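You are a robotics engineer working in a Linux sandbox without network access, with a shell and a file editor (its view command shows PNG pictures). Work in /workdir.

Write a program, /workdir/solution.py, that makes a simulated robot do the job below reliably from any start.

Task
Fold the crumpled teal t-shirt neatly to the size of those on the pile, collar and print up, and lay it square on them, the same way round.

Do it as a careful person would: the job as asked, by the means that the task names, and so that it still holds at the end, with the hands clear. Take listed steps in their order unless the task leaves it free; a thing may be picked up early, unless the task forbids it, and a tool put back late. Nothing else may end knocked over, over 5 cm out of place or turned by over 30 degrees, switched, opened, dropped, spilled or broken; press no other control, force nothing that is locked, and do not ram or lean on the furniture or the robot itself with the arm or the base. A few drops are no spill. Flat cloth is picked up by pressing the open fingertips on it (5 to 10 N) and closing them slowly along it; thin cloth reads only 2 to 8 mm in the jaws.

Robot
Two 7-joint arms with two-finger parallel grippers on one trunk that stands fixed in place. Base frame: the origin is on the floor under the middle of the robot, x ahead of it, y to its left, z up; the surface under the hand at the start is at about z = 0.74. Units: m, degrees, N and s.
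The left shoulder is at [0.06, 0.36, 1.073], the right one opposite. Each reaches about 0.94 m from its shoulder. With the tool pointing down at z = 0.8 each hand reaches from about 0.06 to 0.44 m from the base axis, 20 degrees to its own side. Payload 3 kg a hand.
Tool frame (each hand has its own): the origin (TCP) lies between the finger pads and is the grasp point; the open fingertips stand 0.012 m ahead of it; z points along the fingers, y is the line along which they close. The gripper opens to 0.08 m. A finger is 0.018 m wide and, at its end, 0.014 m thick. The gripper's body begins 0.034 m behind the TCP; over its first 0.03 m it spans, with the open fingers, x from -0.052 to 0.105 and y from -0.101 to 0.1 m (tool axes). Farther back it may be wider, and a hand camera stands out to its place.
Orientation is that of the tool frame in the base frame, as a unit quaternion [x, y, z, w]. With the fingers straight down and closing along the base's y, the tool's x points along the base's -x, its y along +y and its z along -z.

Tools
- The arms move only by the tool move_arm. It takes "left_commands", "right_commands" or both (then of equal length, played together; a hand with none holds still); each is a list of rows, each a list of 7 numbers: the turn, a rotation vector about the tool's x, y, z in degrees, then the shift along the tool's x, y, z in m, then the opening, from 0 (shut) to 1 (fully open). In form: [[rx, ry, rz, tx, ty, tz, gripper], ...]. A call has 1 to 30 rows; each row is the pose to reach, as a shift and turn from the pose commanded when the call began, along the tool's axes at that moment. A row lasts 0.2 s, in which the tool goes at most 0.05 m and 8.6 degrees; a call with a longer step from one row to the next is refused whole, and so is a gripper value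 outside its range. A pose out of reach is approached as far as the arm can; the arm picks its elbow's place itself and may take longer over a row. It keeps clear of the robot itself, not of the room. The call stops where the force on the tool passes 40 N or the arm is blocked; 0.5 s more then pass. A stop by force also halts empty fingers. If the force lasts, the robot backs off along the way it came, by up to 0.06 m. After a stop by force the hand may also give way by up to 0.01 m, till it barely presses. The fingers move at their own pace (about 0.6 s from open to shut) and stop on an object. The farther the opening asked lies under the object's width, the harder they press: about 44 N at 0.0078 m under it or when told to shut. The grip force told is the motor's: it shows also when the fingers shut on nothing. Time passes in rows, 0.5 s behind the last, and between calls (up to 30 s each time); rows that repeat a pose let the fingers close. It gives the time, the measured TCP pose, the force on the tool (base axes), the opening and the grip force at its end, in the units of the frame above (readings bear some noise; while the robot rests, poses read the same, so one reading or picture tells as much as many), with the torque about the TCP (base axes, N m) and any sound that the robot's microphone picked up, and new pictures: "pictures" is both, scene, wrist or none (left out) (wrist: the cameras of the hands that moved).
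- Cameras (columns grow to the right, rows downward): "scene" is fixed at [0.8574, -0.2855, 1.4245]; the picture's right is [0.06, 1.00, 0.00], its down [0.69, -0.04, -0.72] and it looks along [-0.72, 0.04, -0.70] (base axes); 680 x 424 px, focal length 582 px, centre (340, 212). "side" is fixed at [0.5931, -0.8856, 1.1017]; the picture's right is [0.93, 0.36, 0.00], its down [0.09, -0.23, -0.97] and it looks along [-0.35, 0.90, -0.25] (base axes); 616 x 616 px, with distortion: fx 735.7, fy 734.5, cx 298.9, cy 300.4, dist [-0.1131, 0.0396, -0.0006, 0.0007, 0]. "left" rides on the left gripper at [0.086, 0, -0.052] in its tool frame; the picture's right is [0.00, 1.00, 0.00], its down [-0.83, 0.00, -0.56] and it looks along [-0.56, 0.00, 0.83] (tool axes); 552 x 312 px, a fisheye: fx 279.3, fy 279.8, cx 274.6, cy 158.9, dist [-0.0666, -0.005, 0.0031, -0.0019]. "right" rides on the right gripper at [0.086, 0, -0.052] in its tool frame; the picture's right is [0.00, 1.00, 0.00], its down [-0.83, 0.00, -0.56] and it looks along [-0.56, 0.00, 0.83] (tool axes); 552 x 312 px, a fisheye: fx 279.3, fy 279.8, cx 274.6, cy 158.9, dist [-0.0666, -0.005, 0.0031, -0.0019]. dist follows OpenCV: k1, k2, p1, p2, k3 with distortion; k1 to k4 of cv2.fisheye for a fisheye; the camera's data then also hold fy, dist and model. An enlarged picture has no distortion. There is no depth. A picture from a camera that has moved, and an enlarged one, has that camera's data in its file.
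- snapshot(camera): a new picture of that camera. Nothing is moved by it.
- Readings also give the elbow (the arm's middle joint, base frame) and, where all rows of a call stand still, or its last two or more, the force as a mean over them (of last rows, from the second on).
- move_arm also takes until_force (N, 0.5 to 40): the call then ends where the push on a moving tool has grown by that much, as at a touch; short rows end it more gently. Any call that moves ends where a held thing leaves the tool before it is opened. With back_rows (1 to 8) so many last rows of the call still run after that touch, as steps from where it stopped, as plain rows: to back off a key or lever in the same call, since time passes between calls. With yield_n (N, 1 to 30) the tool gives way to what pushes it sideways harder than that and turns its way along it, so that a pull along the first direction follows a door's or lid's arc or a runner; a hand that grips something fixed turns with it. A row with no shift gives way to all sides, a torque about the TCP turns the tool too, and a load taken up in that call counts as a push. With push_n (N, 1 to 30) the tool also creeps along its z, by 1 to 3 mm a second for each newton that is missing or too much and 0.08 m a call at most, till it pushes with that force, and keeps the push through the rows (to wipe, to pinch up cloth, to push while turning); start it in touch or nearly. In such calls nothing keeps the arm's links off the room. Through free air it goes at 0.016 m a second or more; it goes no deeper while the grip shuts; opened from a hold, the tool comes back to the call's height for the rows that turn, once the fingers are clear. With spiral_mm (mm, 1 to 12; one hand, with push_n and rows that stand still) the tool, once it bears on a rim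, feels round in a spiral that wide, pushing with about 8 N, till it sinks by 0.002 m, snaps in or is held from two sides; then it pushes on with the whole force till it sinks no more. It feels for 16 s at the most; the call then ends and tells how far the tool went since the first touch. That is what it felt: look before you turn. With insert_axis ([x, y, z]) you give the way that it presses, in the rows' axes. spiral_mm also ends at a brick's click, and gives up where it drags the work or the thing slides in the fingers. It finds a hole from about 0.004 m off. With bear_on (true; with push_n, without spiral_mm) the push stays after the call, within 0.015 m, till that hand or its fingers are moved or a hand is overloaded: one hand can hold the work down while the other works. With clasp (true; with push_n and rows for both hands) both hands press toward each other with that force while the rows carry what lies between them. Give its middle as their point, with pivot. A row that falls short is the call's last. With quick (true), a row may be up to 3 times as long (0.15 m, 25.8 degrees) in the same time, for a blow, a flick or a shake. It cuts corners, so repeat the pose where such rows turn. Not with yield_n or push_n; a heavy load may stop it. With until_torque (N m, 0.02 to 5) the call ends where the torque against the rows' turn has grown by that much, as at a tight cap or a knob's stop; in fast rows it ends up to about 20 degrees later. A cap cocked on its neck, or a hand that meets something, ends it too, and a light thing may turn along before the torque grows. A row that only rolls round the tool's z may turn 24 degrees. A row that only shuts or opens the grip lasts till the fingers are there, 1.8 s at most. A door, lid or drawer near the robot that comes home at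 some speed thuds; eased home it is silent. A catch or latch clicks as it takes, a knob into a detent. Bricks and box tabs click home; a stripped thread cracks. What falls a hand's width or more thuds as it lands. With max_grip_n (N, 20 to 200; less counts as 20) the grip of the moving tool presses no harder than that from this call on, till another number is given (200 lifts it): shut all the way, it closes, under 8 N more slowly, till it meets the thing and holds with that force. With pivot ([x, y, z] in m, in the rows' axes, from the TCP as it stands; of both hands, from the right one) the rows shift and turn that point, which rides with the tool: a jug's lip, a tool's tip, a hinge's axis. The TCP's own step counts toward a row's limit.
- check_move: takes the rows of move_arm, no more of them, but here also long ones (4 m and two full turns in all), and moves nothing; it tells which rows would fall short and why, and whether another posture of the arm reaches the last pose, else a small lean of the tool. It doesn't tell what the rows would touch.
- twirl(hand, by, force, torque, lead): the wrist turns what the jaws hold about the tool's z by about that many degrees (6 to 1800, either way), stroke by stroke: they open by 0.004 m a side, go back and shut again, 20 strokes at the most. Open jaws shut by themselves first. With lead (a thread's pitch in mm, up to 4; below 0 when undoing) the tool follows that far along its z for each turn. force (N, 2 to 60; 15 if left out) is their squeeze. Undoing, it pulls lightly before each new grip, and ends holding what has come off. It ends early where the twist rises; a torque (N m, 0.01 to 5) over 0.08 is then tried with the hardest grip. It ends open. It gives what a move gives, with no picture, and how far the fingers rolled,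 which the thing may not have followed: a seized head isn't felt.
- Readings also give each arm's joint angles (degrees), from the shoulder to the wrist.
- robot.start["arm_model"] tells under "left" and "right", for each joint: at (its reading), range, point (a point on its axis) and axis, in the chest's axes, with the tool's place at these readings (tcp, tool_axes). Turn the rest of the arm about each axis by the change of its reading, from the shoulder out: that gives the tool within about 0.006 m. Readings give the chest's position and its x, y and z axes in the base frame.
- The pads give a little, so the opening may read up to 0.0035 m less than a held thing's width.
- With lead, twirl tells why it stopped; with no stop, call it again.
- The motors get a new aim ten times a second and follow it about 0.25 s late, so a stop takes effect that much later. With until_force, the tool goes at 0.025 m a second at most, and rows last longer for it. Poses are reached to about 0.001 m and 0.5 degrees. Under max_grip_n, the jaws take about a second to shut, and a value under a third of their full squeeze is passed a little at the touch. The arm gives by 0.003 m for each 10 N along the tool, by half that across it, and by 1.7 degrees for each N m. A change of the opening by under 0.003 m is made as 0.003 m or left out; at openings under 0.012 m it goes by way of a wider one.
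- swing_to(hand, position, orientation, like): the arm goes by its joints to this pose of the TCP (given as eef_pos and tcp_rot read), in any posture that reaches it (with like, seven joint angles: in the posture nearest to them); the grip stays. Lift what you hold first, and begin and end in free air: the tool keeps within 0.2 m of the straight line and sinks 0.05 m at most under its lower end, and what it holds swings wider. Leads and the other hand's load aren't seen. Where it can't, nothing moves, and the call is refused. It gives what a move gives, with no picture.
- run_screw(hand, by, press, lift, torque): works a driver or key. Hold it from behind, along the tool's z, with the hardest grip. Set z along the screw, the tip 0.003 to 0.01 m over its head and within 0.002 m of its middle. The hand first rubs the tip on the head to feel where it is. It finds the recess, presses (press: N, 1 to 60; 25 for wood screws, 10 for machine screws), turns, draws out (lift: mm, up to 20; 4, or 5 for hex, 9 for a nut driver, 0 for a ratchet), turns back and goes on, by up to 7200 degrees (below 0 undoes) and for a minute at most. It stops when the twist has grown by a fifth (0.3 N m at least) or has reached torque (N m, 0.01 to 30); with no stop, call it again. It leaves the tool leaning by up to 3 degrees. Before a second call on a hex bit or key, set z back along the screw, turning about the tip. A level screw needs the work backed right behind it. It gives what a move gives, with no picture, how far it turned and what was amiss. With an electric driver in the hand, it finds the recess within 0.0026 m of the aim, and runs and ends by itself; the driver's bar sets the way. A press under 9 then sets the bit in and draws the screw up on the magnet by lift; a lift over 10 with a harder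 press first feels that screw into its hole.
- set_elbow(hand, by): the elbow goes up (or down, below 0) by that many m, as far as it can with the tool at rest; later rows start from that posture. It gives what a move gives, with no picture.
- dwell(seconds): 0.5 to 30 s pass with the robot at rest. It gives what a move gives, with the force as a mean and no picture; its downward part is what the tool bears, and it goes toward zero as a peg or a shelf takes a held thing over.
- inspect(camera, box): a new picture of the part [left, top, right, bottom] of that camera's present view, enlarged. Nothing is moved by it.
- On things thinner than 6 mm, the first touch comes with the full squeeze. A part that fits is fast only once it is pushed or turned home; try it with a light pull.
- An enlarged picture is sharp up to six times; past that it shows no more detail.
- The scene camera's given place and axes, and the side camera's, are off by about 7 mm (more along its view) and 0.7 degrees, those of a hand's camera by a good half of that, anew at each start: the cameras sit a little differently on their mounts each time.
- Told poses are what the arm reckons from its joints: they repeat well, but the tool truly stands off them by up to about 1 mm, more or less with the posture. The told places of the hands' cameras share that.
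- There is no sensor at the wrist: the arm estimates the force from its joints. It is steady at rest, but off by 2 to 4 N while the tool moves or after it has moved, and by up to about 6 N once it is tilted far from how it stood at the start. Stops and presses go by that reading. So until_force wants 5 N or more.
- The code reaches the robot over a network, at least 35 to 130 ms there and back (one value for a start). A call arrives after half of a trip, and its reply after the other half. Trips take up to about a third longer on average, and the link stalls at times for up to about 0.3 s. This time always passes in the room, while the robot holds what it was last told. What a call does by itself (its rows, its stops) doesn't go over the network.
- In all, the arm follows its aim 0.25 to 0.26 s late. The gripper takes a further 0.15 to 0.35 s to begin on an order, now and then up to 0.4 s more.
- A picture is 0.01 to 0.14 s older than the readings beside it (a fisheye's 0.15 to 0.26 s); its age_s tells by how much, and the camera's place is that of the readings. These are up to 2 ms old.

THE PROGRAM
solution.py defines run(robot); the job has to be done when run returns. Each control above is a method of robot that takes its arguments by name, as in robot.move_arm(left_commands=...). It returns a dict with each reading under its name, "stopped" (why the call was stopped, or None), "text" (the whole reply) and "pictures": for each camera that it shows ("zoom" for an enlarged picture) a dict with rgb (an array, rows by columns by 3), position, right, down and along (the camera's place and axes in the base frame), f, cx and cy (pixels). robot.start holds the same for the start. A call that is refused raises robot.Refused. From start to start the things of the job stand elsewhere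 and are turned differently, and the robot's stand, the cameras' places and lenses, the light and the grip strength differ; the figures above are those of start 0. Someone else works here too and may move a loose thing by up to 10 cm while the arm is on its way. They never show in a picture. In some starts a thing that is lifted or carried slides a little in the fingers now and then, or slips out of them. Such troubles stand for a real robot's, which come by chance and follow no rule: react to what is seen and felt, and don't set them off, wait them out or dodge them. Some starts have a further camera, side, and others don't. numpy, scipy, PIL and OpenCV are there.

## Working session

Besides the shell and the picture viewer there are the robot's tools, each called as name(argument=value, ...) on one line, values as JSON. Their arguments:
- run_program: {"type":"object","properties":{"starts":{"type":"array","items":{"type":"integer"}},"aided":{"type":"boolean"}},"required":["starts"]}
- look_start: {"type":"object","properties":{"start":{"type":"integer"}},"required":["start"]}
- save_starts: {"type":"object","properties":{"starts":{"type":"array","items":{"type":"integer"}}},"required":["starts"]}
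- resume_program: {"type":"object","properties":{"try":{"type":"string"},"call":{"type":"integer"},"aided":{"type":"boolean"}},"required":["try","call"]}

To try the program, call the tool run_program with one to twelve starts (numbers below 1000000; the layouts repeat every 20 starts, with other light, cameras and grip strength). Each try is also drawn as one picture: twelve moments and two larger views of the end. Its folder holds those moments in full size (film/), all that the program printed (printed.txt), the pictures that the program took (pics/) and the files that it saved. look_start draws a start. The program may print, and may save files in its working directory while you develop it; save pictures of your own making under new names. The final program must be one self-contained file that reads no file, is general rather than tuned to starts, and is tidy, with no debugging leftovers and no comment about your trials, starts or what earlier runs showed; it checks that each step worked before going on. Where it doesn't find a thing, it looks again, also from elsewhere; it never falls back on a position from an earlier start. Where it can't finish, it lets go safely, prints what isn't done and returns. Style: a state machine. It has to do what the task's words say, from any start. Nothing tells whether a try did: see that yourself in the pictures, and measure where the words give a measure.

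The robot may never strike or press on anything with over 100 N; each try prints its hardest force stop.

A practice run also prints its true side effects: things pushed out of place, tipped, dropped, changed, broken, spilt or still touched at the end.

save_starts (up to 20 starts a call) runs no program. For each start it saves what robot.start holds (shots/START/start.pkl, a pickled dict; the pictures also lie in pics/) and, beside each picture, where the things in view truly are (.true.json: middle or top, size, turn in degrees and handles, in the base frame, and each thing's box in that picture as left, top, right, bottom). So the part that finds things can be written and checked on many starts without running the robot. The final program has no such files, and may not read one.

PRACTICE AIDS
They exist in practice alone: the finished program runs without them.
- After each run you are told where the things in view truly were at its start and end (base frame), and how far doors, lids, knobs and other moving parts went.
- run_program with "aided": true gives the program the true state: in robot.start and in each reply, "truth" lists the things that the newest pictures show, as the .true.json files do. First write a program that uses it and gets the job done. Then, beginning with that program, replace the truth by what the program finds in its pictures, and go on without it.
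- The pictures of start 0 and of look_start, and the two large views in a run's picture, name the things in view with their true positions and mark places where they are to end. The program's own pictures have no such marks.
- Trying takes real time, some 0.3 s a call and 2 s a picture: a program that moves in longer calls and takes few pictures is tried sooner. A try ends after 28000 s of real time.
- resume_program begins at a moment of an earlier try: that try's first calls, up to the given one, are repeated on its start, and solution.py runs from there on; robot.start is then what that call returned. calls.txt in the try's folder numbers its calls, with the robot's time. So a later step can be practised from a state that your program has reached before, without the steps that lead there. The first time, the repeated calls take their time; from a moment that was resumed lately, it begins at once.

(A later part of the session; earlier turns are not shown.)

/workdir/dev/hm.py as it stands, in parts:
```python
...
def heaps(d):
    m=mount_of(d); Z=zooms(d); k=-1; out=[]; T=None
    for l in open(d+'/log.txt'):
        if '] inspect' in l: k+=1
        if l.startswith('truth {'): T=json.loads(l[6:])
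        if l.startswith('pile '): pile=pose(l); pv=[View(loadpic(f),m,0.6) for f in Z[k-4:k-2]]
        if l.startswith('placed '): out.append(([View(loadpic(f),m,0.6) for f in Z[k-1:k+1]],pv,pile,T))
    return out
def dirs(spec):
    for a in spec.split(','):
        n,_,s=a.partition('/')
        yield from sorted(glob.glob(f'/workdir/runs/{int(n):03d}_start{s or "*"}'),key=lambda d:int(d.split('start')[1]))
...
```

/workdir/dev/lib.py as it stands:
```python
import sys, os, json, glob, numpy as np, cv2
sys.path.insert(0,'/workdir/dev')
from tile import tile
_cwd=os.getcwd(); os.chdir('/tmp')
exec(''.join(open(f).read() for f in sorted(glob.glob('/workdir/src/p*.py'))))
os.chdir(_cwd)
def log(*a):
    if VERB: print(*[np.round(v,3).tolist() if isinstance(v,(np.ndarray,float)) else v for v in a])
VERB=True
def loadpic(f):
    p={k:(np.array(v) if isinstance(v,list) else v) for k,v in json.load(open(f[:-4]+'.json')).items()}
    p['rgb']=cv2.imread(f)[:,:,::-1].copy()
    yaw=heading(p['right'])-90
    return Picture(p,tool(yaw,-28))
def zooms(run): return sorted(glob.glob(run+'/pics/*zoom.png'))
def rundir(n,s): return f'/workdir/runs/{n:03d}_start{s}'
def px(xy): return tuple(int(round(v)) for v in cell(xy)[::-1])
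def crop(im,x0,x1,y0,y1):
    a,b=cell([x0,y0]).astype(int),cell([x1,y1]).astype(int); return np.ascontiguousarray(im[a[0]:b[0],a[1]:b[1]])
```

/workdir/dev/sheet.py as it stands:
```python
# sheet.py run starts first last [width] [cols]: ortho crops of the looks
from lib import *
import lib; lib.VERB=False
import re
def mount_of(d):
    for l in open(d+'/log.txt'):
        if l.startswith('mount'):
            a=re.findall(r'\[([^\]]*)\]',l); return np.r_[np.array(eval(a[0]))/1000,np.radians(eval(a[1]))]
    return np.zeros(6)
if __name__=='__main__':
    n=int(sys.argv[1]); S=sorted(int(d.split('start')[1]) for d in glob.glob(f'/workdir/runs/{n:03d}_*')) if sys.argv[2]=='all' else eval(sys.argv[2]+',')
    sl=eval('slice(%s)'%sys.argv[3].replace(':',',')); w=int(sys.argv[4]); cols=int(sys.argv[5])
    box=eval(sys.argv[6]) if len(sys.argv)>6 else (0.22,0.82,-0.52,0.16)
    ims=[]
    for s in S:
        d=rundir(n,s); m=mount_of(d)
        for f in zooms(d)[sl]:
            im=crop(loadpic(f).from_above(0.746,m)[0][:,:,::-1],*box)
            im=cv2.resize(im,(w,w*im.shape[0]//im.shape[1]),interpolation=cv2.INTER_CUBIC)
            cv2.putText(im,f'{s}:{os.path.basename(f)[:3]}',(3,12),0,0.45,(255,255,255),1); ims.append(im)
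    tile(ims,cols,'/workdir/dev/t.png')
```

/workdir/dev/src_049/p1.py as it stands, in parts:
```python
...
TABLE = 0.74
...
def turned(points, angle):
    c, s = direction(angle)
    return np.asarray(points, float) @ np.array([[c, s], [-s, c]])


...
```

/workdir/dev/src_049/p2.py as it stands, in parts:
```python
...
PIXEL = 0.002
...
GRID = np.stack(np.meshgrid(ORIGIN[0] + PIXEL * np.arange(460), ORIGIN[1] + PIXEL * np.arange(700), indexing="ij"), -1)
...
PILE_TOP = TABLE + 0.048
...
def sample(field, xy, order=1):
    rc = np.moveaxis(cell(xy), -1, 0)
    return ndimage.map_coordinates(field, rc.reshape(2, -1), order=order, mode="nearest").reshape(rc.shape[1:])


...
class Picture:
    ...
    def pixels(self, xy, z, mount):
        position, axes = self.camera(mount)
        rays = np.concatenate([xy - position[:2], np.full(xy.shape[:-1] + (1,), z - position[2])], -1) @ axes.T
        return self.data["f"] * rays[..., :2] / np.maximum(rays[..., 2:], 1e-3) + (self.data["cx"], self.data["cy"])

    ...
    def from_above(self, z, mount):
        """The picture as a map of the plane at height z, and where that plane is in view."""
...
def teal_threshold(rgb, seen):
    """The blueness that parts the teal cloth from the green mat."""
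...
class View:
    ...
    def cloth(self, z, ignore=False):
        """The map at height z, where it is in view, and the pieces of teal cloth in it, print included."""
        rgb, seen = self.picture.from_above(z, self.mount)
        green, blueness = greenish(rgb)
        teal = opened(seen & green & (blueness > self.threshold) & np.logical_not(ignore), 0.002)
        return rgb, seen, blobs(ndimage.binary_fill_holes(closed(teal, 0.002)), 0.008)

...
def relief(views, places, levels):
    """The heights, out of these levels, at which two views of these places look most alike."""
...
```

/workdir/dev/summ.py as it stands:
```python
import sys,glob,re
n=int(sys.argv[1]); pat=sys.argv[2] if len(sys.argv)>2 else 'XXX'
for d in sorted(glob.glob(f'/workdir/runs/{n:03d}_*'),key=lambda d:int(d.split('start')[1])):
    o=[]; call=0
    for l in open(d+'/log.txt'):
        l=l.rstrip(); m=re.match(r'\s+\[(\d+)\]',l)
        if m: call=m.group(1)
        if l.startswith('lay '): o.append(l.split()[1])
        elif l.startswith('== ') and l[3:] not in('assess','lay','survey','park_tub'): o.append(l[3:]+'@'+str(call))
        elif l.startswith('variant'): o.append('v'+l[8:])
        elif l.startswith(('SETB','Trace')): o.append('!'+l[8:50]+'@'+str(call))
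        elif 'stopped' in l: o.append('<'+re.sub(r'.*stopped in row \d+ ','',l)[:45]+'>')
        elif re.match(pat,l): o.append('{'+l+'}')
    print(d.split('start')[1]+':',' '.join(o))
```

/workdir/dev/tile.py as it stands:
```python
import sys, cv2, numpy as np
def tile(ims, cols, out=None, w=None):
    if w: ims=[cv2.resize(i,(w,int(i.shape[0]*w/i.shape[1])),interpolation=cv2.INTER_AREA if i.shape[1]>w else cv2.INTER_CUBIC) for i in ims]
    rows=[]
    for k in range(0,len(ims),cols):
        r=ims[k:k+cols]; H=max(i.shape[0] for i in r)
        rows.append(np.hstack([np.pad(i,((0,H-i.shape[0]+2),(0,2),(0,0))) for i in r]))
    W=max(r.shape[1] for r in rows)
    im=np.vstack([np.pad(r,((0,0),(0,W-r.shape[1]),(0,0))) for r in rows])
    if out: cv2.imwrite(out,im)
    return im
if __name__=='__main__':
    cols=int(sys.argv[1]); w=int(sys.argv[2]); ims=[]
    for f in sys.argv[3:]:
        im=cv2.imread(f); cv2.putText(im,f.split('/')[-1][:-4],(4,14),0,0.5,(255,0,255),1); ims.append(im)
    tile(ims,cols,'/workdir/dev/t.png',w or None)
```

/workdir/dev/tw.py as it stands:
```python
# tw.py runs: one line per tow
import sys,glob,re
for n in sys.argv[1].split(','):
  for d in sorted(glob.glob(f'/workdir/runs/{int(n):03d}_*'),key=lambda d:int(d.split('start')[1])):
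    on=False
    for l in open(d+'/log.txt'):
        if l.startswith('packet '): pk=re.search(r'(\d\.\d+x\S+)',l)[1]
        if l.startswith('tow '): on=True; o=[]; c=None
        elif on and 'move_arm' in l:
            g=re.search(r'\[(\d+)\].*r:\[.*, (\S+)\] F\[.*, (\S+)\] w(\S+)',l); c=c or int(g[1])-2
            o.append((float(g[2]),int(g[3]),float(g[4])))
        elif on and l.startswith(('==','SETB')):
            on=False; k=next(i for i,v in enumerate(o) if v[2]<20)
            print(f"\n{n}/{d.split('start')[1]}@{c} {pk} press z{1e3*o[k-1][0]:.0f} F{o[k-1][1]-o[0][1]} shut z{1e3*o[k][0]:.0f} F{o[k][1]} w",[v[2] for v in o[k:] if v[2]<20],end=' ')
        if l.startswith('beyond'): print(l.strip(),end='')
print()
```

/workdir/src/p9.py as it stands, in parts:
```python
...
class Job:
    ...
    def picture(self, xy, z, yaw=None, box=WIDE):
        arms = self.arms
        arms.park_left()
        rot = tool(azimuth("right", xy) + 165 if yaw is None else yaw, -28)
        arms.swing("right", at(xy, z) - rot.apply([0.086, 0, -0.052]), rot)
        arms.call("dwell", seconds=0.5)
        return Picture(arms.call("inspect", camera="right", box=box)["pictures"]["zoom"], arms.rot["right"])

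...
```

```bash
cd /workdir/dev; python3 summ.py 49; python3 tw.py 49; python3 fin.py 49 250 6 pt
```

```text
22: <(right hand): the force on the tool passed it> <(right hand): the force on the tool passed it> !a hand did not get through@46 recover@46 <(right hand): the force on the tool passed it> <(right hand): the force on the tool passed it> !a hand did not get through@57 recover@57 <(right hand): the force on the tool passed it> <(right hand): the force on the tool passed it> !a hand did not get through@68 recover@68 <(right hand): the force on the tool passed it> <(right hand): the force on the tool passed it> !a hand did not get through@79 recover@79 <(right hand): the force on the tool passed it> <(right hand): the force on the tool passed it> !a hand did not get through@89 recover@89 <(right hand): the force on the tool passed it> <(right hand): the force on the tool passed it> !a hand did not get through@99 recover@99 streak@117 tips shoulders hem fold_left@189 fold_right@201 fold_half@217 check_packet@234 tow@251 check_pile@263 return_tub@276 return_tub@285
23: streak@33 tips shoulders streak@83 streak@97 tips hem fold_left@149 fold_right@160 fold_half@176 check_packet@193 streak@210 streak@221 tips shoulders swap hem hem shoulders fold_left@349 fold_right@360 fold_half@376 check_packet@393 tow@410 check_pile@423 return_tub@436 return_tub@445
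24: !a hand did not get through@25 recover@25 <(right hand): the force on the tool passed it> <(right hand): the force on the tool passed it> !a hand did not get through@42 recover@42 <(right hand): the force on the tool passed it> <(right hand): the force on the tool passed it> !a hand did not get through@83 recover@83 <(right hand): the force on the tool passed it> <(right hand): the force on the tool passed it> !a hand did not get through@94 recover@94 <(right hand): the force on the tool passed it> <(right hand): the force on the tool passed it> !a hand did not get through@105 recover@105 <(right hand): the force on the tool passed it> <(right hand): the force on the tool passed it> !a hand did not get through@116 recover@116 <(right hand): the force on the tool passed it> <(right hand): the force on the tool passed it> !a hand did not get through@126 recover@126 <(right hand): the force on the tool passed it> <(right hand): the force on the tool passed it> !a hand did not get through@136 recover@136 <(right hand): the force on the tool passed it> <(right hand): the force on the tool passed it> !a hand did not get through@146 recover@146 <(right hand): the force on the tool passed it> <(right hand): the force on the tool passed it> !a hand did not get through@156 recover@156 <(right hand): the force on the tool passed it> <(right hand): the force on the tool passed it> !a hand did not get through@166 recover@166 <(right hand): the force on the tool passed it> <(right hand): the force on the tool passed it> !a hand did not get through@176 recover@176 streak@194 tips shoulders hem fold_left@264 fold_right@275 fold_half@291 check_packet@308 tow@325 check_pile@336 streak@349 streak@363 streak@377 streak@391 tips shoulders hem streak@461 tips shoulders hem streak@531 tips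 shoulders hem fold_left@601 fold_right@612 fold_half@628 !the strip is not neat@633 recover@633 streak@637
25: streak@33 tips hem hem fold_left@105 fold_right@116 fold_half@132 check_packet@151 tow@168 check_pile@179 streak@192 streak@206 streak@219 tips shoulders swap hem shoulders fold_left@325 fold_right@336 fold_half@352 check_packet@369 streak@386 streak@398 streak@412 tips shoulders hem fold_left@482 fold_right@493 fold_half@509 check_packet@526 tow@543 check_pile@554 return_tub@567 return_tub@576
26: streak@43 tips streak@75 tips shoulders hem fold_left@145 fold_right@156 fold_half@172 check_packet@189 tow@206 check_pile@218 return_tub@231 return_tub@240
29: !a hand did not get through@25 recover@25 <(right hand): the force on the tool passed it> <(right hand): the force on the tool passed it> !a hand did not get through@42 recover@42 <(right hand): the force on the tool passed it> <(right hand): the force on the tool passed it> !a hand did not get through@53 recover@53 <(right hand): the force on the tool passed it> <(right hand): the force on the tool passed it> !a hand did not get through@64 recover@64 <(right hand): the force on the tool passed it> <(right hand): the force on the tool passed it> !a hand did not get through@75 recover@75 <(right hand): the force on the tool passed it> <(right hand): the force on the tool passed it> !a hand did not get through@85 recover@85 <(right hand): the force on the tool passed it> <(right hand): the force on the tool passed it> !a hand did not get through@95 recover@95 <(right hand): the force on the tool passed it> <(right hand): the force on the tool passed it> !a hand did not get through@105 recover@105 <(right hand): the force on the tool passed it> <(right hand): the force on the tool passed it> !a hand did not get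 through@115 recover@115 <(right hand): the force on the tool passed it> <(right hand): the force on the tool passed it> !a hand did not get through@125 recover@125 streak@143 tips shoulders hem hem fold_left@233 fold_right@244 fold_half@260 check_packet@277 tow@294 check_pile@306 streak@319 streak@331 streak@344 <(right hand): the force on the tool passed it> <(right hand): the force on the tool passed it> !a hand did not get through@353 recover@353 streak@359 tips shoulders swap hem fold_left@447 fold_right@458 fold_half@474 check_packet@491 tow@508 check_pile@519 return_tub@532 return_tub@541
32: streak@33 tips shoulders streak@83 streak@97 tips streak@129 tips shoulders hem hem shoulders fold_left@237 fold_right@248 fold_half@264 check_packet@281 tow@298 check_pile@310 return_tub@323 return_tub@332
35: <(right hand): the force on the tool passed it> <(right hand): the force on the tool passed it> !a hand did not get through@46 recover@46 <(right hand): the force on the tool passed it> <(right hand): the force on the tool passed it> !a hand did not get through@57 recover@57 <(right hand): the force on the tool passed it> <(right hand): the force on the tool passed it> !a hand did not get through@68 recover@68 <(right hand): the force on the tool passed it> <(right hand): the force on the tool passed it> !a hand did not get through@79 recover@79 <(right hand): the force on the tool passed it> <(right hand): the force on the tool passed it> !a hand did not get through@89 recover@89 <(right hand): the force on the tool passed it> <(right hand): the force on the tool passed it> !a hand did not get through@99 recover@99 <(right hand): the force on the tool passed it> <(right hand): the force on the tool passed it> !a hand did not get through@109 recover@109 <(right hand):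 the force on the tool passed it> <(right hand): the force on the tool passed it> !a hand did not get through@119 recover@119 <(right hand): the force on the tool passed it> <(right hand): the force on the tool passed it> !a hand did not get through@129 recover@129 <(right hand): the force on the tool passed it> <(right hand): the force on the tool passed it> !a hand did not get through@139 recover@139 streak@157 tips shoulders hem hem fold_left@247 fold_right@259 fold_half@275 check_packet@292 tow@309 check_pile@322 streak@335 streak@349 streak@363 streak@377 streak@391 tips streak@422 tips shoulders hem hem fold_left@512 fold_right@523 fold_half@539 check_packet@556 tow@573 check_pile@584 return_tub@597 return_tub@606
41: <(right hand): the force on the tool passed it> <(right hand): the force on the tool passed it> !a hand did not get through@56 recover@56 <(right hand): the force on the tool passed it> <(right hand): the force on the tool passed it> !a hand did not get through@66 recover@66 <(right hand): the force on the tool passed it> <(right hand): the force on the tool passed it> !a hand did not get through@76 recover@76 <(right hand): the force on the tool passed it> <(right hand): the force on the tool passed it> !a hand did not get through@86 recover@86 <(right hand): the force on the tool passed it> <(right hand): the force on the tool passed it> !a hand did not get through@96 recover@96 <(right hand): the force on the tool passed it> <(right hand): the force on the tool passed it> !a hand did not get through@106 recover@106 <(right hand): the force on the tool passed it> <(right hand): the force on the tool passed it> !a hand did not get through@116 recover@116 <(right hand): the force on the tool passed it> <(right hand): the force on the tool passed it> !a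 hand did not get through@126 recover@126 streak@144 tips hem hem fold_left@216 fold_right@227 fold_half@243 check_packet@260 tow@277 check_pile@288 return_tub@301 return_tub@310
47: streak@33 tips shoulders hem fold_left@103 fold_right@114 fold_half@130 check_packet@147 tow@164 check_pile@176 return_tub@189 return_tub@198
48: !a hand did not get through@85 recover@85 <(right hand): the force on the tool passed it> <(right hand): the force on the tool passed it> !a hand did not get through@95 recover@95 <(right hand): the force on the tool passed it> <(right hand): the force on the tool passed it> !a hand did not get through@105 recover@105 <(right hand): the force on the tool passed it> <(right hand): the force on the tool passed it> !a hand did not get through@115 recover@115 <(right hand): the force on the tool passed it> <(right hand): the force on the tool passed it> !a hand did not get through@125 recover@125 <(right hand): the force on the tool passed it> <(right hand): the force on the tool passed it> !a hand did not get through@135 recover@135 <(right hand): the force on the tool passed it> <(right hand): the force on the tool passed it> !a hand did not get through@145 recover@145 <(right hand): the force on the tool passed it> <(right hand): the force on the tool passed it> !a hand did not get through@155 recover@155 <(right hand): the force on the tool passed it> <(right hand): the force on the tool passed it> !a hand did not get through@165 recover@165 <(right hand): the force on the tool passed it> <(right hand): the force on the tool passed it> !a hand did not get through@175 recover@175 streak@193 tips shoulders swap hem hem shoulders fold_left@319 fold_right@330 fold_half@346 check_packet@363 tow@380 check_pile@393 streak@406 streak@419 tips shoulders hem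 hem fold_left@509 fold_right@520 fold_half@536 check_packet@553 streak@570 tips streak@600 tips shoulders
59: streak@33 tips shoulders swap hem streak@121 tips shoulders swap hem fold_left@209 fold_right@220 fold_half@236 check_packet@253 streak@270 streak@282 tips shoulders streak@332 tips shoulders swap hem shoulders hem fold_left@458 fold_right@469 fold_half@485 check_packet@502 tow@519 check_pile@536 streak@549 streak@564 tips shoulders streak@614 streak@628

49/22@251 0.220x0.184 press z756 F9 shut z757 F10 w [19.4, 7.2, 6.5, 6.5] beyond [0.004, 0.018] [0.012, -0.009]
49/23@410 0.216x0.192 press z758 F6 shut z758 F12 w [7.4, 7.0, 6.7, 6.7] beyond [0.005, 0.018] [0.013, -0.007]
49/24@325 0.212x0.191 press z758 F9 shut z758 F13 w [19.1, 7.3, 6.6, 6.6] beyond [-0.003, 0.019] [0.009, -0.015]
49/25@168 0.224x0.177 press z759 F10 shut z760 F10 w [7.8, 6.7, 6.7] beyond [-0.0, 0.014] [0.011, 0.003]
49/25@543 0.212x0.177 press z758 F9 shut z758 F9 w [18.6, 7.5, 6.7, 6.7] beyond [-0.002, 0.01] [0.013, -0.013]
49/26@206 0.222x0.186 press z758 F6 shut z758 F10 w [6.7, 6.3, 6.3] beyond [-0.004, 0.014] [0.012, -0.006]
49/29@294 0.209x0.186 press z758 F6 shut z758 F8 w [7.7, 6.2, 6.2] beyond [0.0, 0.018] [0.016, -0.003]
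49/29@508 0.218x0.178 press z758 F10 shut z759 F8 w [19.8, 6.8, 5.9, 5.9] beyond [0.011, 0.009] [0.021, -0.007]
49/32@298 0.219x0.183 press z758 F7 shut z759 F9 w [6.1, 4.7, 4.7] beyond [0.002, 0.006] [0.018, -0.007]
49/35@309 0.223x0.189 press z758 F12 shut z758 F11 w [18.6, 7.0, 6.7, 6.7, 6.7] beyond [-0.001, 0.021] [0.012, -0.004]
49/35@573 0.210x0.185 press z758 F9 shut z759 F10 w [18.9, 7.4, 7.0, 7.0] beyond [0.006, 0.015] [0.004, -0.017]
49/41@277 0.214x0.186 press z758 F7 shut z759 F6 w [6.3, 5.2, 5.2] beyond [0.0, 0.013] [0.013, -0.007]
49/47@164 0.224x0.191 press z757 F12 shut z757 F8 w [19.4, 6.4, 6.1, 6.1] beyond [0.006, 0.018] [0.024, -0.012]
49/48@380 0.225x0.189 press z757 F11 shut z757 F9 w [18.7, 7.0, 6.2, 6.2, 6.2] beyond [0.006, 0.02] [0.008, -0.016]
49/59@519 0.222x0.189 press z758 F11 shut z759 F10 w [18.9, 8.1, 6.9, 6.9] beyond [0.007, 0.017] [0.015, 0.002]
49/22 c[0.546, -0.11] a-180.0 0.220x0.184 fill0.93 print[-0.026, 0.005] b2 h0.765,0.777 
   before mid[-14, 2] neck[100, 7] hem[[65, 29], [72, -48]] corners[[92, -81], [96, 80], [-108, 94], [-106, -90]] top0.778 
   after  mid[-10, -10] neck[103, -6] hem[[75, 25], [62, -62]] corners[[-107, 76], [-91, -109], [86, -97], [98, 79]] top0.835 pile [3, -3] [3, -3]
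49/23 c[0.548, -0.116] a-180.0 0.216x0.192 fill0.92 print[-0.036, 0.006] b2 h0.763,0.781 
   before mid[-9, 1] neck[103, 6] hem[[72, 27], [76, -45]] corners[[97, 88], [-95, 101], [-106, -97], [96, -87]] top0.783 
   after  mid[0, -7] neck[105, -12] hem[[86, 24], [73, -65]] corners[[-95, -104], [88, -108], [106, 86], [-86, 95]] top0.833 pile [2, -1] [1, -3]
49/24 c[0.546, -0.116] a-177.8 0.212x0.191 fill0.92 print[-0.027, -0.001] b2 h0.767,0.777 
   before mid[-10, -1] neck[99, -10] hem[[70, 23], [75, -41]] corners[[93, -91], [102, 67], [-98, 98], [-106, -89]] top0.779 
   after  mid[-11, -5] neck[96, -13] hem[[73, 26], [72, -43]] corners[[-98, -107], [82, -93], [80, 87], [-103, 88]] top0.829 pile [3, 1] [3, 1]
49/25 c[0.548, -0.094] a177.6 0.212x0.177 fill0.93 print[-0.028, 0.006] b3 h0.771,0.783 
   before mid[-9, 2] neck[96, 0] hem[[72, 26], [74, -31]] corners[[104, 81], [-103, 93], [-110, -79], [99, -78]] top0.785 
   after  mid[-6, -9] neck[101, -12] hem[[76, 25], [69, -46]] corners[[-105, 77], [-92, -104], [112, -68], [102, 83]] top0.838 pile [2, -2] [2, -2]
49/26 c[0.538, -0.114] a174.0 0.222x0.186 fill0.89 print[-0.031, 0.009] b2 h0.769,0.775 
   before mid[-13, 1] neck[97, 11] hem[[30, 55], [33, -76]] corners[[88, 98], [-106, 97], [-112, -88], [97, -70]] top0.78 
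   after  mid[-6, -6] neck[100, -1] hem[[37, 56], [34, -81]] corners[[-100, 85], [-96, -100], [85, -90], [95, 96]] top0.838 pile [3, 0] [3, 0]
49/29 c[0.555, -0.098] a179.3 0.218x0.178 fill0.91 print[-0.028, 0.004] b7 h0.767,0.779 
   before mid[-9, 1] neck[109, 0] hem[[69, 19], [71, -33]] corners[[106, -71], [96, 88], [-103, 95], [-98, -94]] top0.781 
   after  mid[6, -5] neck[119, -12] hem[[89, 21], [81, -50]] corners[[-89, 91], [-81, -101], [104, -97], [112, 91]] top0.827 pile [2, -1] [1, -2]
49/32 c[0.549, -0.099] a179.3 0.219x0.183 fill0.92 print[-0.028, 0.009] b4 h0.769,0.775 
   before mid[-11, 5] neck[98, 17] hem[[67, 29], [72, -46]] corners[[103, -75], [98, 93], [-111, 94], [-109, -85]] top0.778 
   after  mid[-3, -2] neck[106, -4] hem[[81, 24], [57, -56]] corners[[-98, 84], [-97, -93], [86, -91], [112, 82]] top0.833 pile [3, 0] [2, 0]
49/35 c[0.563, -0.082] a-177.9 0.210x0.185 fill0.93 print[-0.034, -0.008] b2 h0.773,0.779 
   before mid[-10, 0] neck[94, -9] hem[[83, 22], [57, -62]] corners[[99, -80], [91, 93], [-105, 90], [-104, -89]] top0.779 
   after  mid[-11, -4] neck[96, -2] hem[[84, 23], [57, -64]] corners[[-94, -102], [101, -79], [80, 100], [-116, 73]] top0.825 pile [2, 0] [3, -1]
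49/41 c[0.547, -0.093] a-180.0 0.214x0.186 fill0.91 print[-0.031, 0.01] b3 h0.767,0.775 
   before mid[-8, 3] neck[95, 21] hem[[78, 20], [74, -41]] corners[[77, -100], [94, 96], [-103, 87], [-102, -89]] top0.78 
   after  mid[-2, -5] neck[101, 6] hem[[85, 15], [71, -52]] corners[[-91, 80], [-82, -103], [94, -82], [98, 87]] top0.83 pile [2, -1] [2, -1]
49/47 c[0.538, -0.104] a173.7 0.224x0.191 fill0.89 print[-0.025, 0.005] b3 h0.767,0.775 
   before mid[-10, 4] neck[97, 5] hem[[53, 39], [66, -54]] corners[[102, 89], [-108, 99], [-101, -96], [73, -98]] top0.78 
   after  mid[-1, -9] neck[113, -11] hem[[68, 29], [64, -66]] corners[[-99, 80], [-87, -110], [124, -65], [111, 80]] top0.83 pile [0, -3] [0, -3]
49/48 c[0.554, -0.092] a-174.3 0.206x0.171 fill0.92 print[-0.029, -0.003] b2 h0.771,0.779 
   before mid[-7, 1] neck[90, -7] hem[[46, 41], [72, -52]] corners[[104, -79], [96, 83], [-95, 88], [-105, -85]] top0.783 
   after  mid[-9, -9] neck[105, -6] hem[[76, 4], [64, -40]] corners[[-109, 74], [-91, -111], [90, -92], [95, 87]] top0.836 pile [0, -1] [0, -2]
49/59 c[0.559, -0.093] a-174.2 0.222x0.189 fill0.88 print[-0.037, 0.012] b3 h0.769,0.783 
   before mid[-13, 4] neck[100, 30] hem[[78, 34], [69, -49]] corners[[72, -98], [86, 100], [-105, 95], [-98, -90]] top0.787 
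   after  mid[0, -4] neck[112, 16] hem[[94, 37], [61, -60]] corners[[-91, 89], [-81, -103], [93, -85], [100, 99]] top0.835 pile [2, -2] [1, -4]
```

View /workdir/dev/t.png

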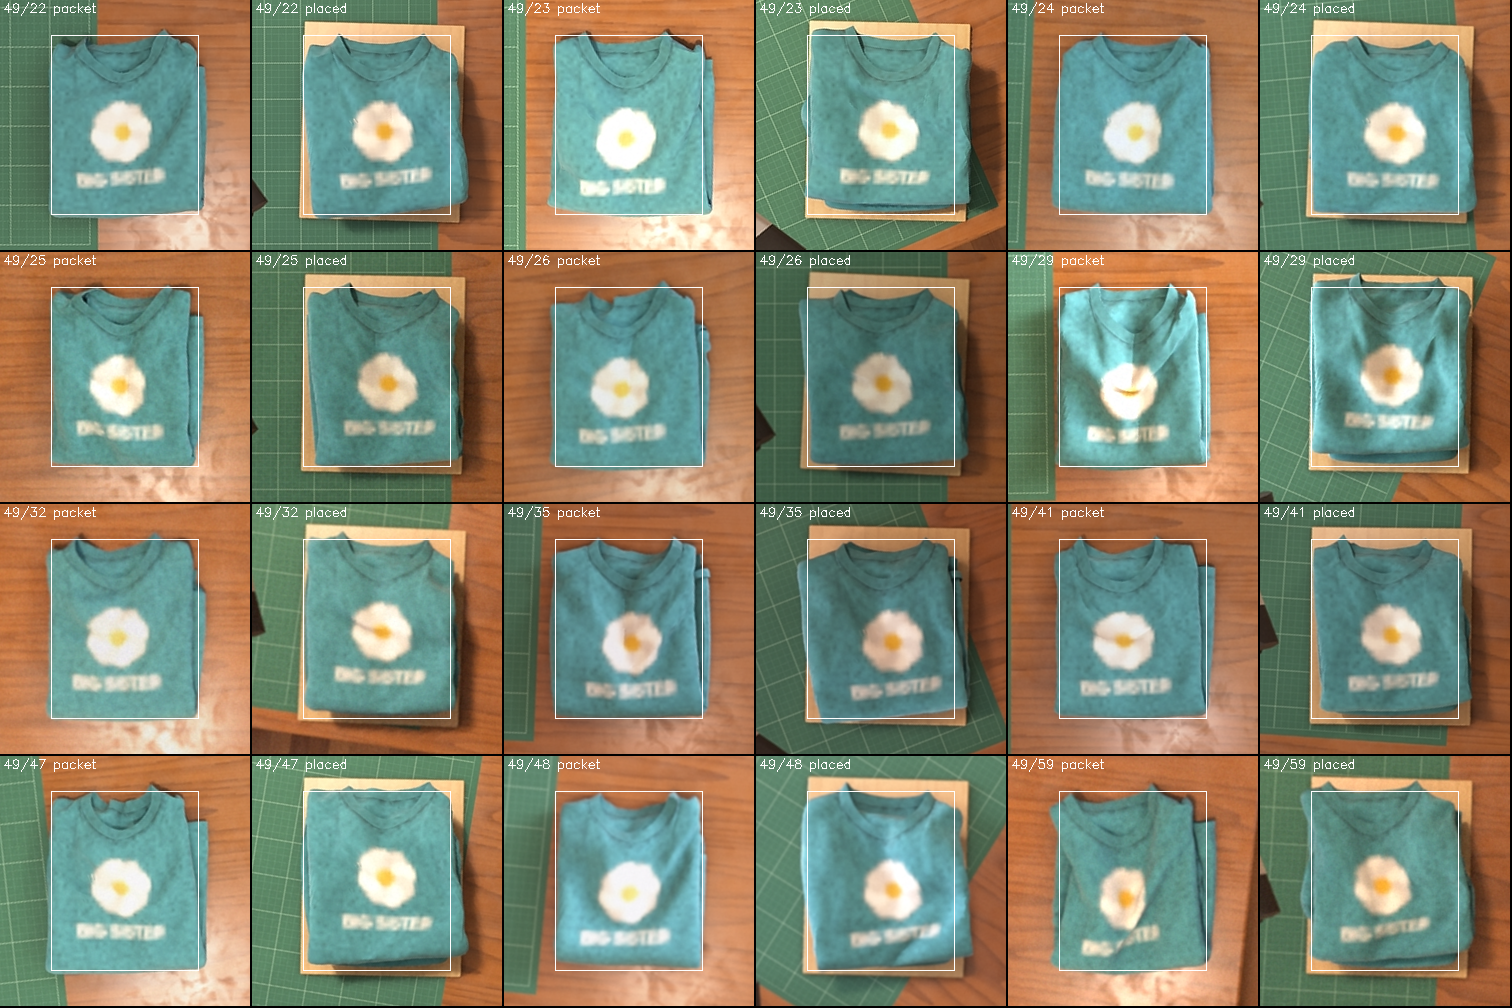

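```bash
cd /workdir/dev; grep -v truth ../runs/049_start24/log.txt | sed -n 18,75p | cut -c1-230; for s in 22 29 35 41 48 23 47; do echo $s; grep -v truth ../runs/049_start$s/log.txt | grep -m3 -E "^off|^tub" | cut -c1-150; done; grep -hE "^(placed|beyond)" ../runs/049_start{24,25,29,35,48,59}/log.txt
```

```text
   [16] dwell 1s t=27.6 
   [17] inspect 1s t=27.6 
pile0 c[0.47, -0.752] a-5.2 0.217x0.179 fill0.93 print[-0.035, 0.002] b2 h0.782,0.786
== park_tub
   [18] swing_to 3s t=31.1  r:[0.547, -0.044, 1.154] F[0, 2, -1] w79.9
   [19] dwell 1s t=32.2 
   [20] inspect 1s t=32.2 
tub [0.626, -0.029] 17.85 0.286 0.216
   [21] swing_to 3s t=36.9  r:[0.658, -0.129, 0.91] F[0, 2, 0] w79.9
   [22] move_arm 1s t=38.0  r:[0.658, -0.128, 0.84] F[0, 0, 0] w64.0
   [23] move_arm 2s t=40.5  r:[0.658, -0.129, 0.793] F[0, 1, 1] w64.0
   [24] move_arm 1s t=42.4  r:[0.658, -0.129, 0.793] F[1, 0, 1] w3.0
   [25] move_arm 8s t=48.2  r:[0.8, -0.618, 0.794] F[-19, 6, 1] w23.8
off right 25 26 0.016 [0.8, -0.618, 0.794] [-9.2, 69.5, -19.7, 50.9, 20.6, 63.1, 57.5] right joints allow a turn about the tool's z of: [60.0, -290.0]
SETBACK a hand did not get through
== recover
   [26] move_arm 1s t=49.4  l:[0.321, 0.42, 1.12] F[2, 2, 0] w56.1 r:[0.805, -0.62, 0.796] F[0, 0, 1] w55.8
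off left 0 1 0.017 [0.321, 0.42, 1.12] [-12.2, -55.3, -0.7, 156.4, -0.5, 79.0, -42.4] left joints allow a turn about the tool's z of: [230.0, -220.0] right joints allow a turn about the tool's z of: [60.0, -290.0]
off right 0 1 0.017 [0.805, -0.62, 0.796] [-9.0, 70.1, -20.5, 49.7, 21.5, 63.0, 63.7] left joints allow a turn about the tool's z of: [230.0, -220.0] right joints allow a turn about the tool's z of: [60.0, -290.0]
== park_tub
   [27] move_arm 1s t=50.9  r:[0.806, -0.62, 0.911] F[2, 0, -1] w55.8
   [28] swing_to 5s t=56.8  r:[0.547, -0.045, 1.154] F[1, 1, 1] w55.8
   [29] dwell 1s t=57.9 
   [30] inspect 1s t=57.9 
   [31] swing_to 1s t=59.3  r:[0.5, -0.094, 1.154] F[1, 1, -1] w55.8
   [32] dwell 1s t=60.4 
   [33] inspect 1s t=60.4 
   [34] swing_to 1s t=62.2  r:[0.599, -0.292, 1.154] F[0, -1, 1] w55.8
   [35] dwell 1s t=63.3 
   [36] inspect 1s t=63.3 
tub [0.847, -0.521] -34.129 0.306 0.216
   [37] swing_to 4s t=68.2  r:[0.789, -0.608, 0.91] F[0, 3, 0] w55.8
   [38] move_arm 1s t=69.2  r:[0.789, -0.607, 0.84] F[2, 0, 1] w64.0
   [39] move_arm 2s t=71.7  r:[0.789, -0.606, 0.792] F[-1, 2, 0] w64.0
   [40] move_arm 1s t=73.3  r:[0.788, -0.607, 0.792] F[-1, 1, 0] w3.0
   [41] move_arm 4s t=76.0  r:[0.799, -0.62, 0.792] F[-29, 1, 2] w26.1
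off right 8 10 0.007 [0.799, -0.62, 0.792] [-14.4, 67.7, -9.5, 52.4, 10.0, 61.1, 60.7] right joints allow a turn about the tool's z of: [60.0, -290.0]
   [42] move_arm 1s t=77.0 stopped in row 2 (right hand): the force on the tool passed its limit at 48 N (the readings are from after the stop); the commanded pose is now the measured one r:[0.798, -0.618, 0.792] F[-16, 6, 6] w22.
off right 0 2 0.014 [0.798, -0.618, 0.792] [-14.4, 67.3, -9.1, 53.1, 9.7, 60.9, 58.1] right joints allow a turn about the tool's z of: [60.0, -290.0] stops so far: 1, the hardest at 48 N stopped in row 2 (right hand): the force on
SETBACK a hand did not get through
== recover
   [43] move_arm 1s t=78.2  l:[0.32, 0.42, 1.12] F[0, 1, -1] w56.1 r:[0.8, -0.62, 0.791] F[0, 1, 0] w56.1
== park_tub
   [44] move_arm 1s t=79.4  r:[0.8, -0.62, 0.909] F[0, 1, 0] w56.1
   [45] swing_to 5s t=85.3  r:[0.715, -0.497, 1.153] F[0, -1, -1] w56.1
   [46] dwell 1s t=86.4 
   [47] inspect 1s t=86.4 
tub [0.857, -0.527] -34.16 0.291 0.224
   [48] swing_to 4s t=91.4  r:[0.796, -0.616, 0.91] F[0, 1, 0] w56.1
   [49] move_arm 1s t=92.6  r:[0.795, -0.616, 0.84] F[0, 0, 1] w64.4
   [50] move_arm 2s t=95.0  r:[0.795, -0.616, 0.793] F[0, 1, -1] w64.4
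   [51] move_arm 1s t=96.7  r:[0.795, -0.616, 0.793] F[0, 1, -1] w3.0
   [52] move_arm 4s t=99.3  r:[0.799, -0.619, 0.793] F[-22, 5, 6] w24.4
   [53] move_arm 1s t=100.5  r:[0.804, -0.62, 0.794] F[0, 0, 1] w48.2
== park_tub
   [54] move_arm 2s t=102.6  r:[0.805, -0.62, 0.908] F[0, 2, 1] w48.2
   [55] swing_to 6s t=109.3  r:[0.718, -0.59, 1.154] F[-1, 2, 1] w48.2
   [56] dwell 1s t=110.4 
22
tub [0.634, 0.08] -13.57 0.286 0.216
tub [0.854, -0.529] -34.695 0.287 0.22
tub [0.853, -0.531] -35.538 0.287 0.222
29
tub [0.617, 0.017] 17.488 0.286 0.217
off right 25 26 0.016 [0.8, -0.619, 0.793] [-9.5, 69.9, -19.4, 50.2, 20.4, 63.5, 57.5] right joints allow a turn about the tool's z of: [60.0, -290.0]
off left 0 1 0.016 [0.32, 0.42, 1.12] [-12.2, -55.6, -0.8, 156.6, -0.4, 78.8, -42.4] left joints allow a turn about the tool's z of: [230.0, -220.0] r
35
tub [0.607, 0.033] -4.086 0.289 0.218
tub [0.855, -0.532] -36.027 0.292 0.225
tub [0.855, -0.531] -37.875 0.291 0.224
41
tub [0.612, -0.015] -6.34 0.287 0.215
tub [0.855, -0.53] -35.655 0.287 0.219
tub [0.854, -0.531] -35.838 0.289 0.223
48
tub [0.614, 0.027] -5.572 0.288 0.218
tub [0.856, -0.529] -35.311 0.292 0.225
tub [0.856, -0.53] -35.91 0.292 0.223
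23
tub [0.67, -0.023] 5.906 0.293 0.22
tub [0.908, -0.61] -90.0 0.3 0.22
47
tub [0.653, 0.054] -9.293 0.29 0.217
tub [0.909, -0.614] -90.0 0.288 0.218
placed c[0.468, -0.76] a-3.8 0.207x0.197 fill0.91 print[-0.025, -0.004] b3 h0.818,0.826
beyond [-0.003, 0.019] [0.009, -0.015]
placed c[0.555, -0.819] a0.7 0.211x0.185 fill0.87 print[-0.029, 0.013] b15 h0.816,0.832
beyond [-0.0, 0.014] [0.011, 0.003]
placed c[0.554, -0.817] a3.6 0.213x0.176 fill0.92 print[-0.026, -0.005] b3 h0.816,0.826
beyond [-0.002, 0.01] [0.013, -0.013]
placed c[0.506, -0.741] a25.0 0.211x0.198 fill0.85 print[-0.022, 0.006] b21 h0.820,0.832
beyond [0.0, 0.018] [0.016, -0.003]
placed c[0.508, -0.734] a22.1 0.220x0.189 fill0.91 print[-0.022, -0.006] b3 h0.814,0.820
beyond [0.011, 0.009] [0.021, -0.007]
placed c[0.456, -0.706] a-20.6 0.212x0.202 fill0.90 print[-0.026, 0.006] b6 h0.814,0.824
beyond [-0.001, 0.021] [0.012, -0.004]
placed c[0.456, -0.701] a-14.5 0.207x0.190 fill0.93 print[-0.033, -0.009] b2 h0.816,0.822
beyond [0.006, 0.015] [0.004, -0.017]
placed c[0.484, -0.704] a35.5 0.218x0.196 fill0.88 print[-0.033, -0.005] b5 h0.814,0.830
beyond [0.006, 0.02] [0.008, -0.016]
placed c[0.511, -0.879] a4.3 0.216x0.207 fill0.85 print[-0.027, 0.004] b14 h0.814,0.832
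beyond [0.007, 0.017] [0.015, 0.002]
```

```bash
cd /workdir/dev; python3 - <<'E'
import cv2,glob
from tile import tile
Z=sorted(glob.glob('/workdir/runs/049_start24/pics/*zoom.png'))
ims=[cv2.resize(cv2.imread(f),(500,420)) for f in (Z[6],Z[8],Z[12])]
tile(ims,3,'t.png')
E
```

```text
(no output)
```

View /workdir/dev/t.png

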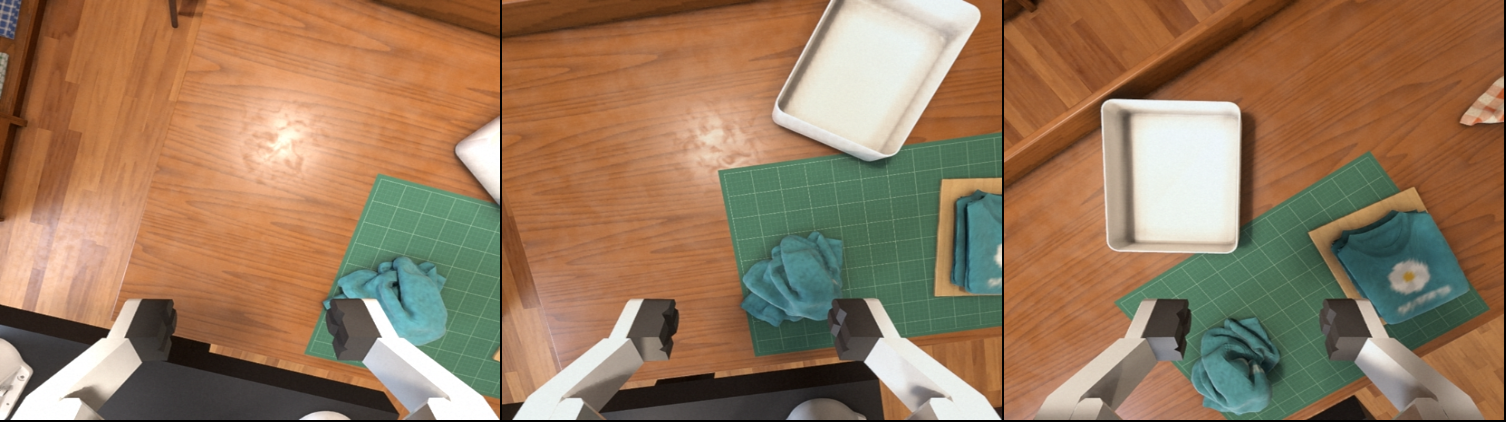

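```bash
cd /workdir/dev; cat > hp.py <<'E'
# hp.py spec w cols: both views of every heap with the mask the program got
from hm import *
w=int(sys.argv[2]); ims=[]; s=np.linspace(-0.15,0.15,w); local=np.stack(np.meshgrid(-s,-s,indexing='ij'),-1)
for d in dirs(sys.argv[1]):
    thr=teal_threshold(*loadpic(zooms(d)[0]).from_above(TABLE,np.zeros(6)))
    for V,PV,(c,a),T in heaps(d):
        g=c+turned(local,a); M=[]
        for v in V:
            v.threshold=thr; p=v.cloth(PILE_TOP+0.02)[2]; M.append(min(p,key=lambda q:np.linalg.norm(GRID[q].mean(0)-c)))
        m=sample((M[0]&M[1]).astype(np.float32),g)>0.5
        for v in V:
            im=cv2.remap(v.picture.data['rgb'][:,:,::-1],v.picture.pixels(g,0.808,v.mount).astype(np.float32),None,cv2.INTER_CUBIC).copy()
            cv2.drawContours(im,cv2.findContours(m.astype(np.uint8),0,1)[0],-1,(0,0,255),1); k=w/0.3
            cv2.rectangle(im,(int(w/2-k*0.088),int(w/2-k*0.107)),(int(w/2+k*0.088),int(w/2+k*0.107)),(255,255,255),1)
            cv2.putText(im,os.path.basename(d).replace('_start','/'),(3,12),0,0.42,(255,255,255),1); ims.append(im)
tile(ims,int(sys.argv[3]),'/workdir/dev/t.png')
E
python3 hp.py 49/25,49/29,49/35,49/59,49/24,49/48 265 6
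```

```text
(no output)
```

View /workdir/dev/t.png

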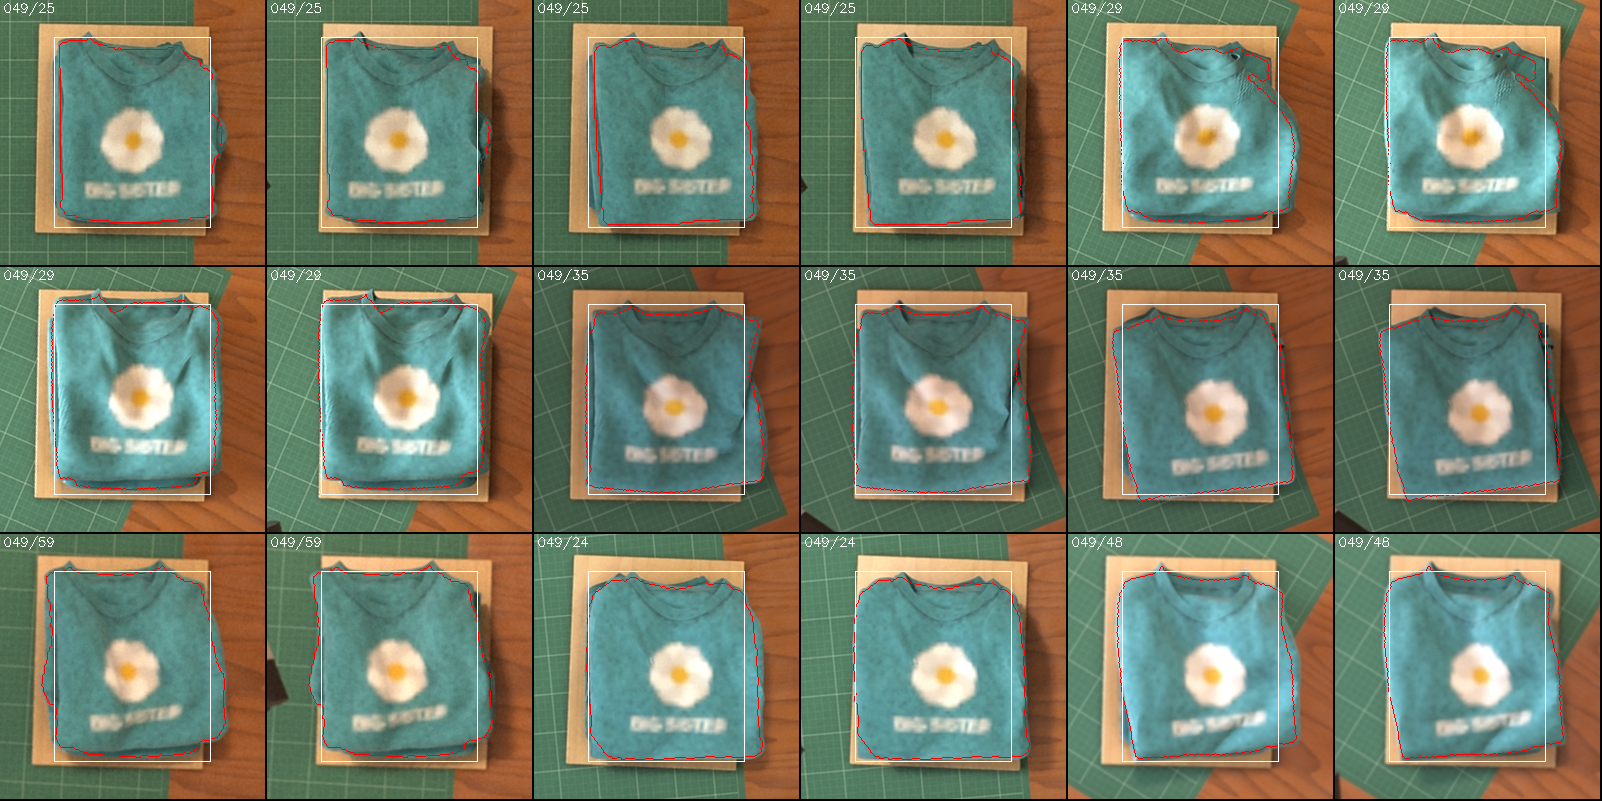

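```bash
cd /workdir/dev; cat > cov.py <<'E'
from hm import *
st=np.arange(-0.12,0.12,PIXEL); local=np.stack(np.meshgrid(st,st,indexing='ij'),-1)
for d in dirs(sys.argv[1]):
    for V,PV,(c,a),T in heaps(d):
        g=c+turned(local,a); h=relief(V,g,np.arange(0.768,0.868,0.002)); h0=relief(PV,g,np.arange(0.738,0.838,0.002))
        top=np.median(h0[np.all(abs(local)<(0.08,0.06),-1)])
        o=[]
        for x in (0.065,0.08):
            o.append([int(1000*(np.median(h[np.all(abs(local-(x,y))<(0.008,0.012),-1)])-top)) for y in (-0.055,-0.03,0,0.03,0.055)])
        f=lambda p:(1000*turned(np.array(p)[...,:2]-c,-a)).round().astype(int).tolist()
        cs=sorted([q for q in f(T['corners']) if q[0]>0],key=lambda q:q[1]) if T else ''
        print(os.path.basename(d).replace('_start','/'),f'{top:.3f}',o,'neck',f(T['neck']) if T else '',cs)
E
python3 cov.py 39,41/10,41/11,41/13,41/18,41/27,41/28,43,47,48,49
```

```text
039/0 0.780 [[34, 30, 26, 28, 30], [34, 30, 24, 26, 28]] neck [98, 0] [[100, -75], [100, 92]]
039/2 0.782 [[28, 32, 32, 22, 24], [21, 28, 26, 8, 14]] neck [100, 33] [[82, -63], [92, 120]]
039/3 0.782 [[27, 30, 22, 16, 22], [22, 24, 16, 14, 20]] neck [94, 7] [[101, -72], [92, 95]]
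039/4 0.780 [[24, 28, 34, 26, 20], [8, 24, 30, 17, 14]] neck [86, 28] [[29, -79], [99, 118]]
039/5 0.782 [[34, 30, 23, 30, 32], [30, 24, 18, 26, 32]] neck [90, -12] [[77, -86], [109, 82]]
039/6 0.784 [[38, 38, 24, 24, 30], [28, 22, 16, 18, 18]] neck [85, -11] [[78, -82], [98, 93]]
039/9 0.782 [[42, 42, 36, 30, 32], [22, 35, 32, 28, 30]] neck [94, 1] [[82, -76], [102, 85]]
039/15 0.780 [[26, 24, 20, 24, 34], [22, 20, 16, 22, 30]] neck [107, -11] [[96, -104], [109, 79]]
041/10 0.782 [[42, 44, 32, 32, 32], [29, 42, 28, 24, 27]] neck [80, 14] [[58, -84], [89, 105]]
041/11 0.784 [[28, 24, 20, 20, 24], [24, 22, 12, 16, 18]] neck [108, 6] [[95, -90], [102, 85]]
041/13 0.780 [[26, 26, 18, 22, 24], [20, 22, 10, 12, 16]] neck [100, 6] [[86, -84], [83, 102]]
041/18 0.780 [[32, 28, 24, 20, 22], [13, 14, 12, 12, 20]] neck [88, 21] [[78, -87], [78, 110]]
041/18 0.782 [[30, 40, 28, 28, 31], [6, 16, 22, 26, 30]] neck [67, 2] [[50, -96], [105, 80]]
041/27 0.780 [[42, 36, 24, 28, 36], [34, 34, 24, 26, 32]] neck [94, -15] [[83, -88], [120, 76]]
041/28 0.780 [[10, 28, 28, 32, 44], [0, 8, 24, 28, 40]] neck [50, -10] [[47, -96], [115, 73]]
041/28 0.780 [[36, 38, 28, 24, 28], [8, 28, 24, 22, 76]] neck [71, 3] [[71, -81], [103, 86]]
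043/14 0.772 [[28, 28, 16, 22, 26], [22, 20, 10, 20, 20]] neck [99, -2] [[109, -55], [90, 103]]
047/14 0.772 [[24, 30, 26, 24, 32], [16, 14, 20, 22, 28]] neck [102, -14] [[103, -68], [104, 89]]
048/14 0.772 [[28, 34, 22, 22, 28], [18, 14, 14, 20, 24]] neck [103, -12] [[78, -94], [98, 88]]
049/22 0.782 [[26, 26, 24, 28, 30], [22, 20, 16, 28, 28]] neck [103, -6] [[86, -97], [98, 79]]
049/23 0.784 [[22, 22, 24, 30, 38], [18, 14, 16, 24, 34]] neck [105, -12] [[88, -108], [106, 86]]
049/24 0.782 [[32, 32, 30, 32, 36], [26, 18, 26, 30, 29]] neck [96, -13] [[82, -93], [80, 87]]
049/25 0.782 [[32, 34, 30, 34, 34], [18, 23, 26, 30, 30]] neck [103, -3] [[76, -96], [104, 85]]
049/25 0.782 [[34, 36, 28, 30, 34], [24, 18, 24, 28, 30]] neck [101, -12] [[112, -68], [102, 83]]
049/26 0.782 [[30, 28, 30, 33, 34], [22, 20, 14, 26, 26]] neck [100, -1] [[85, -90], [95, 96]]
049/29 0.782 [[42, 47, 38, 40, 40], [14, 40, 36, 36, 35]] neck [101, -9] [[49, -78], [105, 89]]
049/29 0.782 [[34, 32, 30, 36, 32], [28, 24, 24, 32, 28]] neck [119, -12] [[104, -97], [112, 91]]
049/32 0.780 [[34, 38, 30, 30, 34], [26, 29, 28, 30, 32]] neck [106, -4] [[86, -91], [112, 82]]
049/35 0.782 [[25, 22, 28, 34, 32], [18, 16, 20, 28, 28]] neck [105, -3] [[94, -106], [101, 86]]
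049/35 0.782 [[34, 34, 24, 24, 26], [30, 26, 18, 20, 18]] neck [96, -2] [[101, -79], [80, 100]]
049/41 0.782 [[32, 34, 32, 34, 32], [22, 26, 28, 29, 28]] neck [101, 6] [[94, -82], [98, 87]]
049/47 0.780 [[36, 32, 32, 36, 36], [30, 28, 26, 32, 32]] neck [113, -11] [[124, -65], [111, 80]]
049/48 0.780 [[40, 40, 28, 26, 30], [32, 32, 23, 26, 28]] neck [105, -7] [[91, -92], [96, 86]]
049/59 0.782 [[38, 30, 26, 24, 32], [32, 28, 24, 22, 32]] neck [112, 16] [[93, -85], [100, 99]]
```

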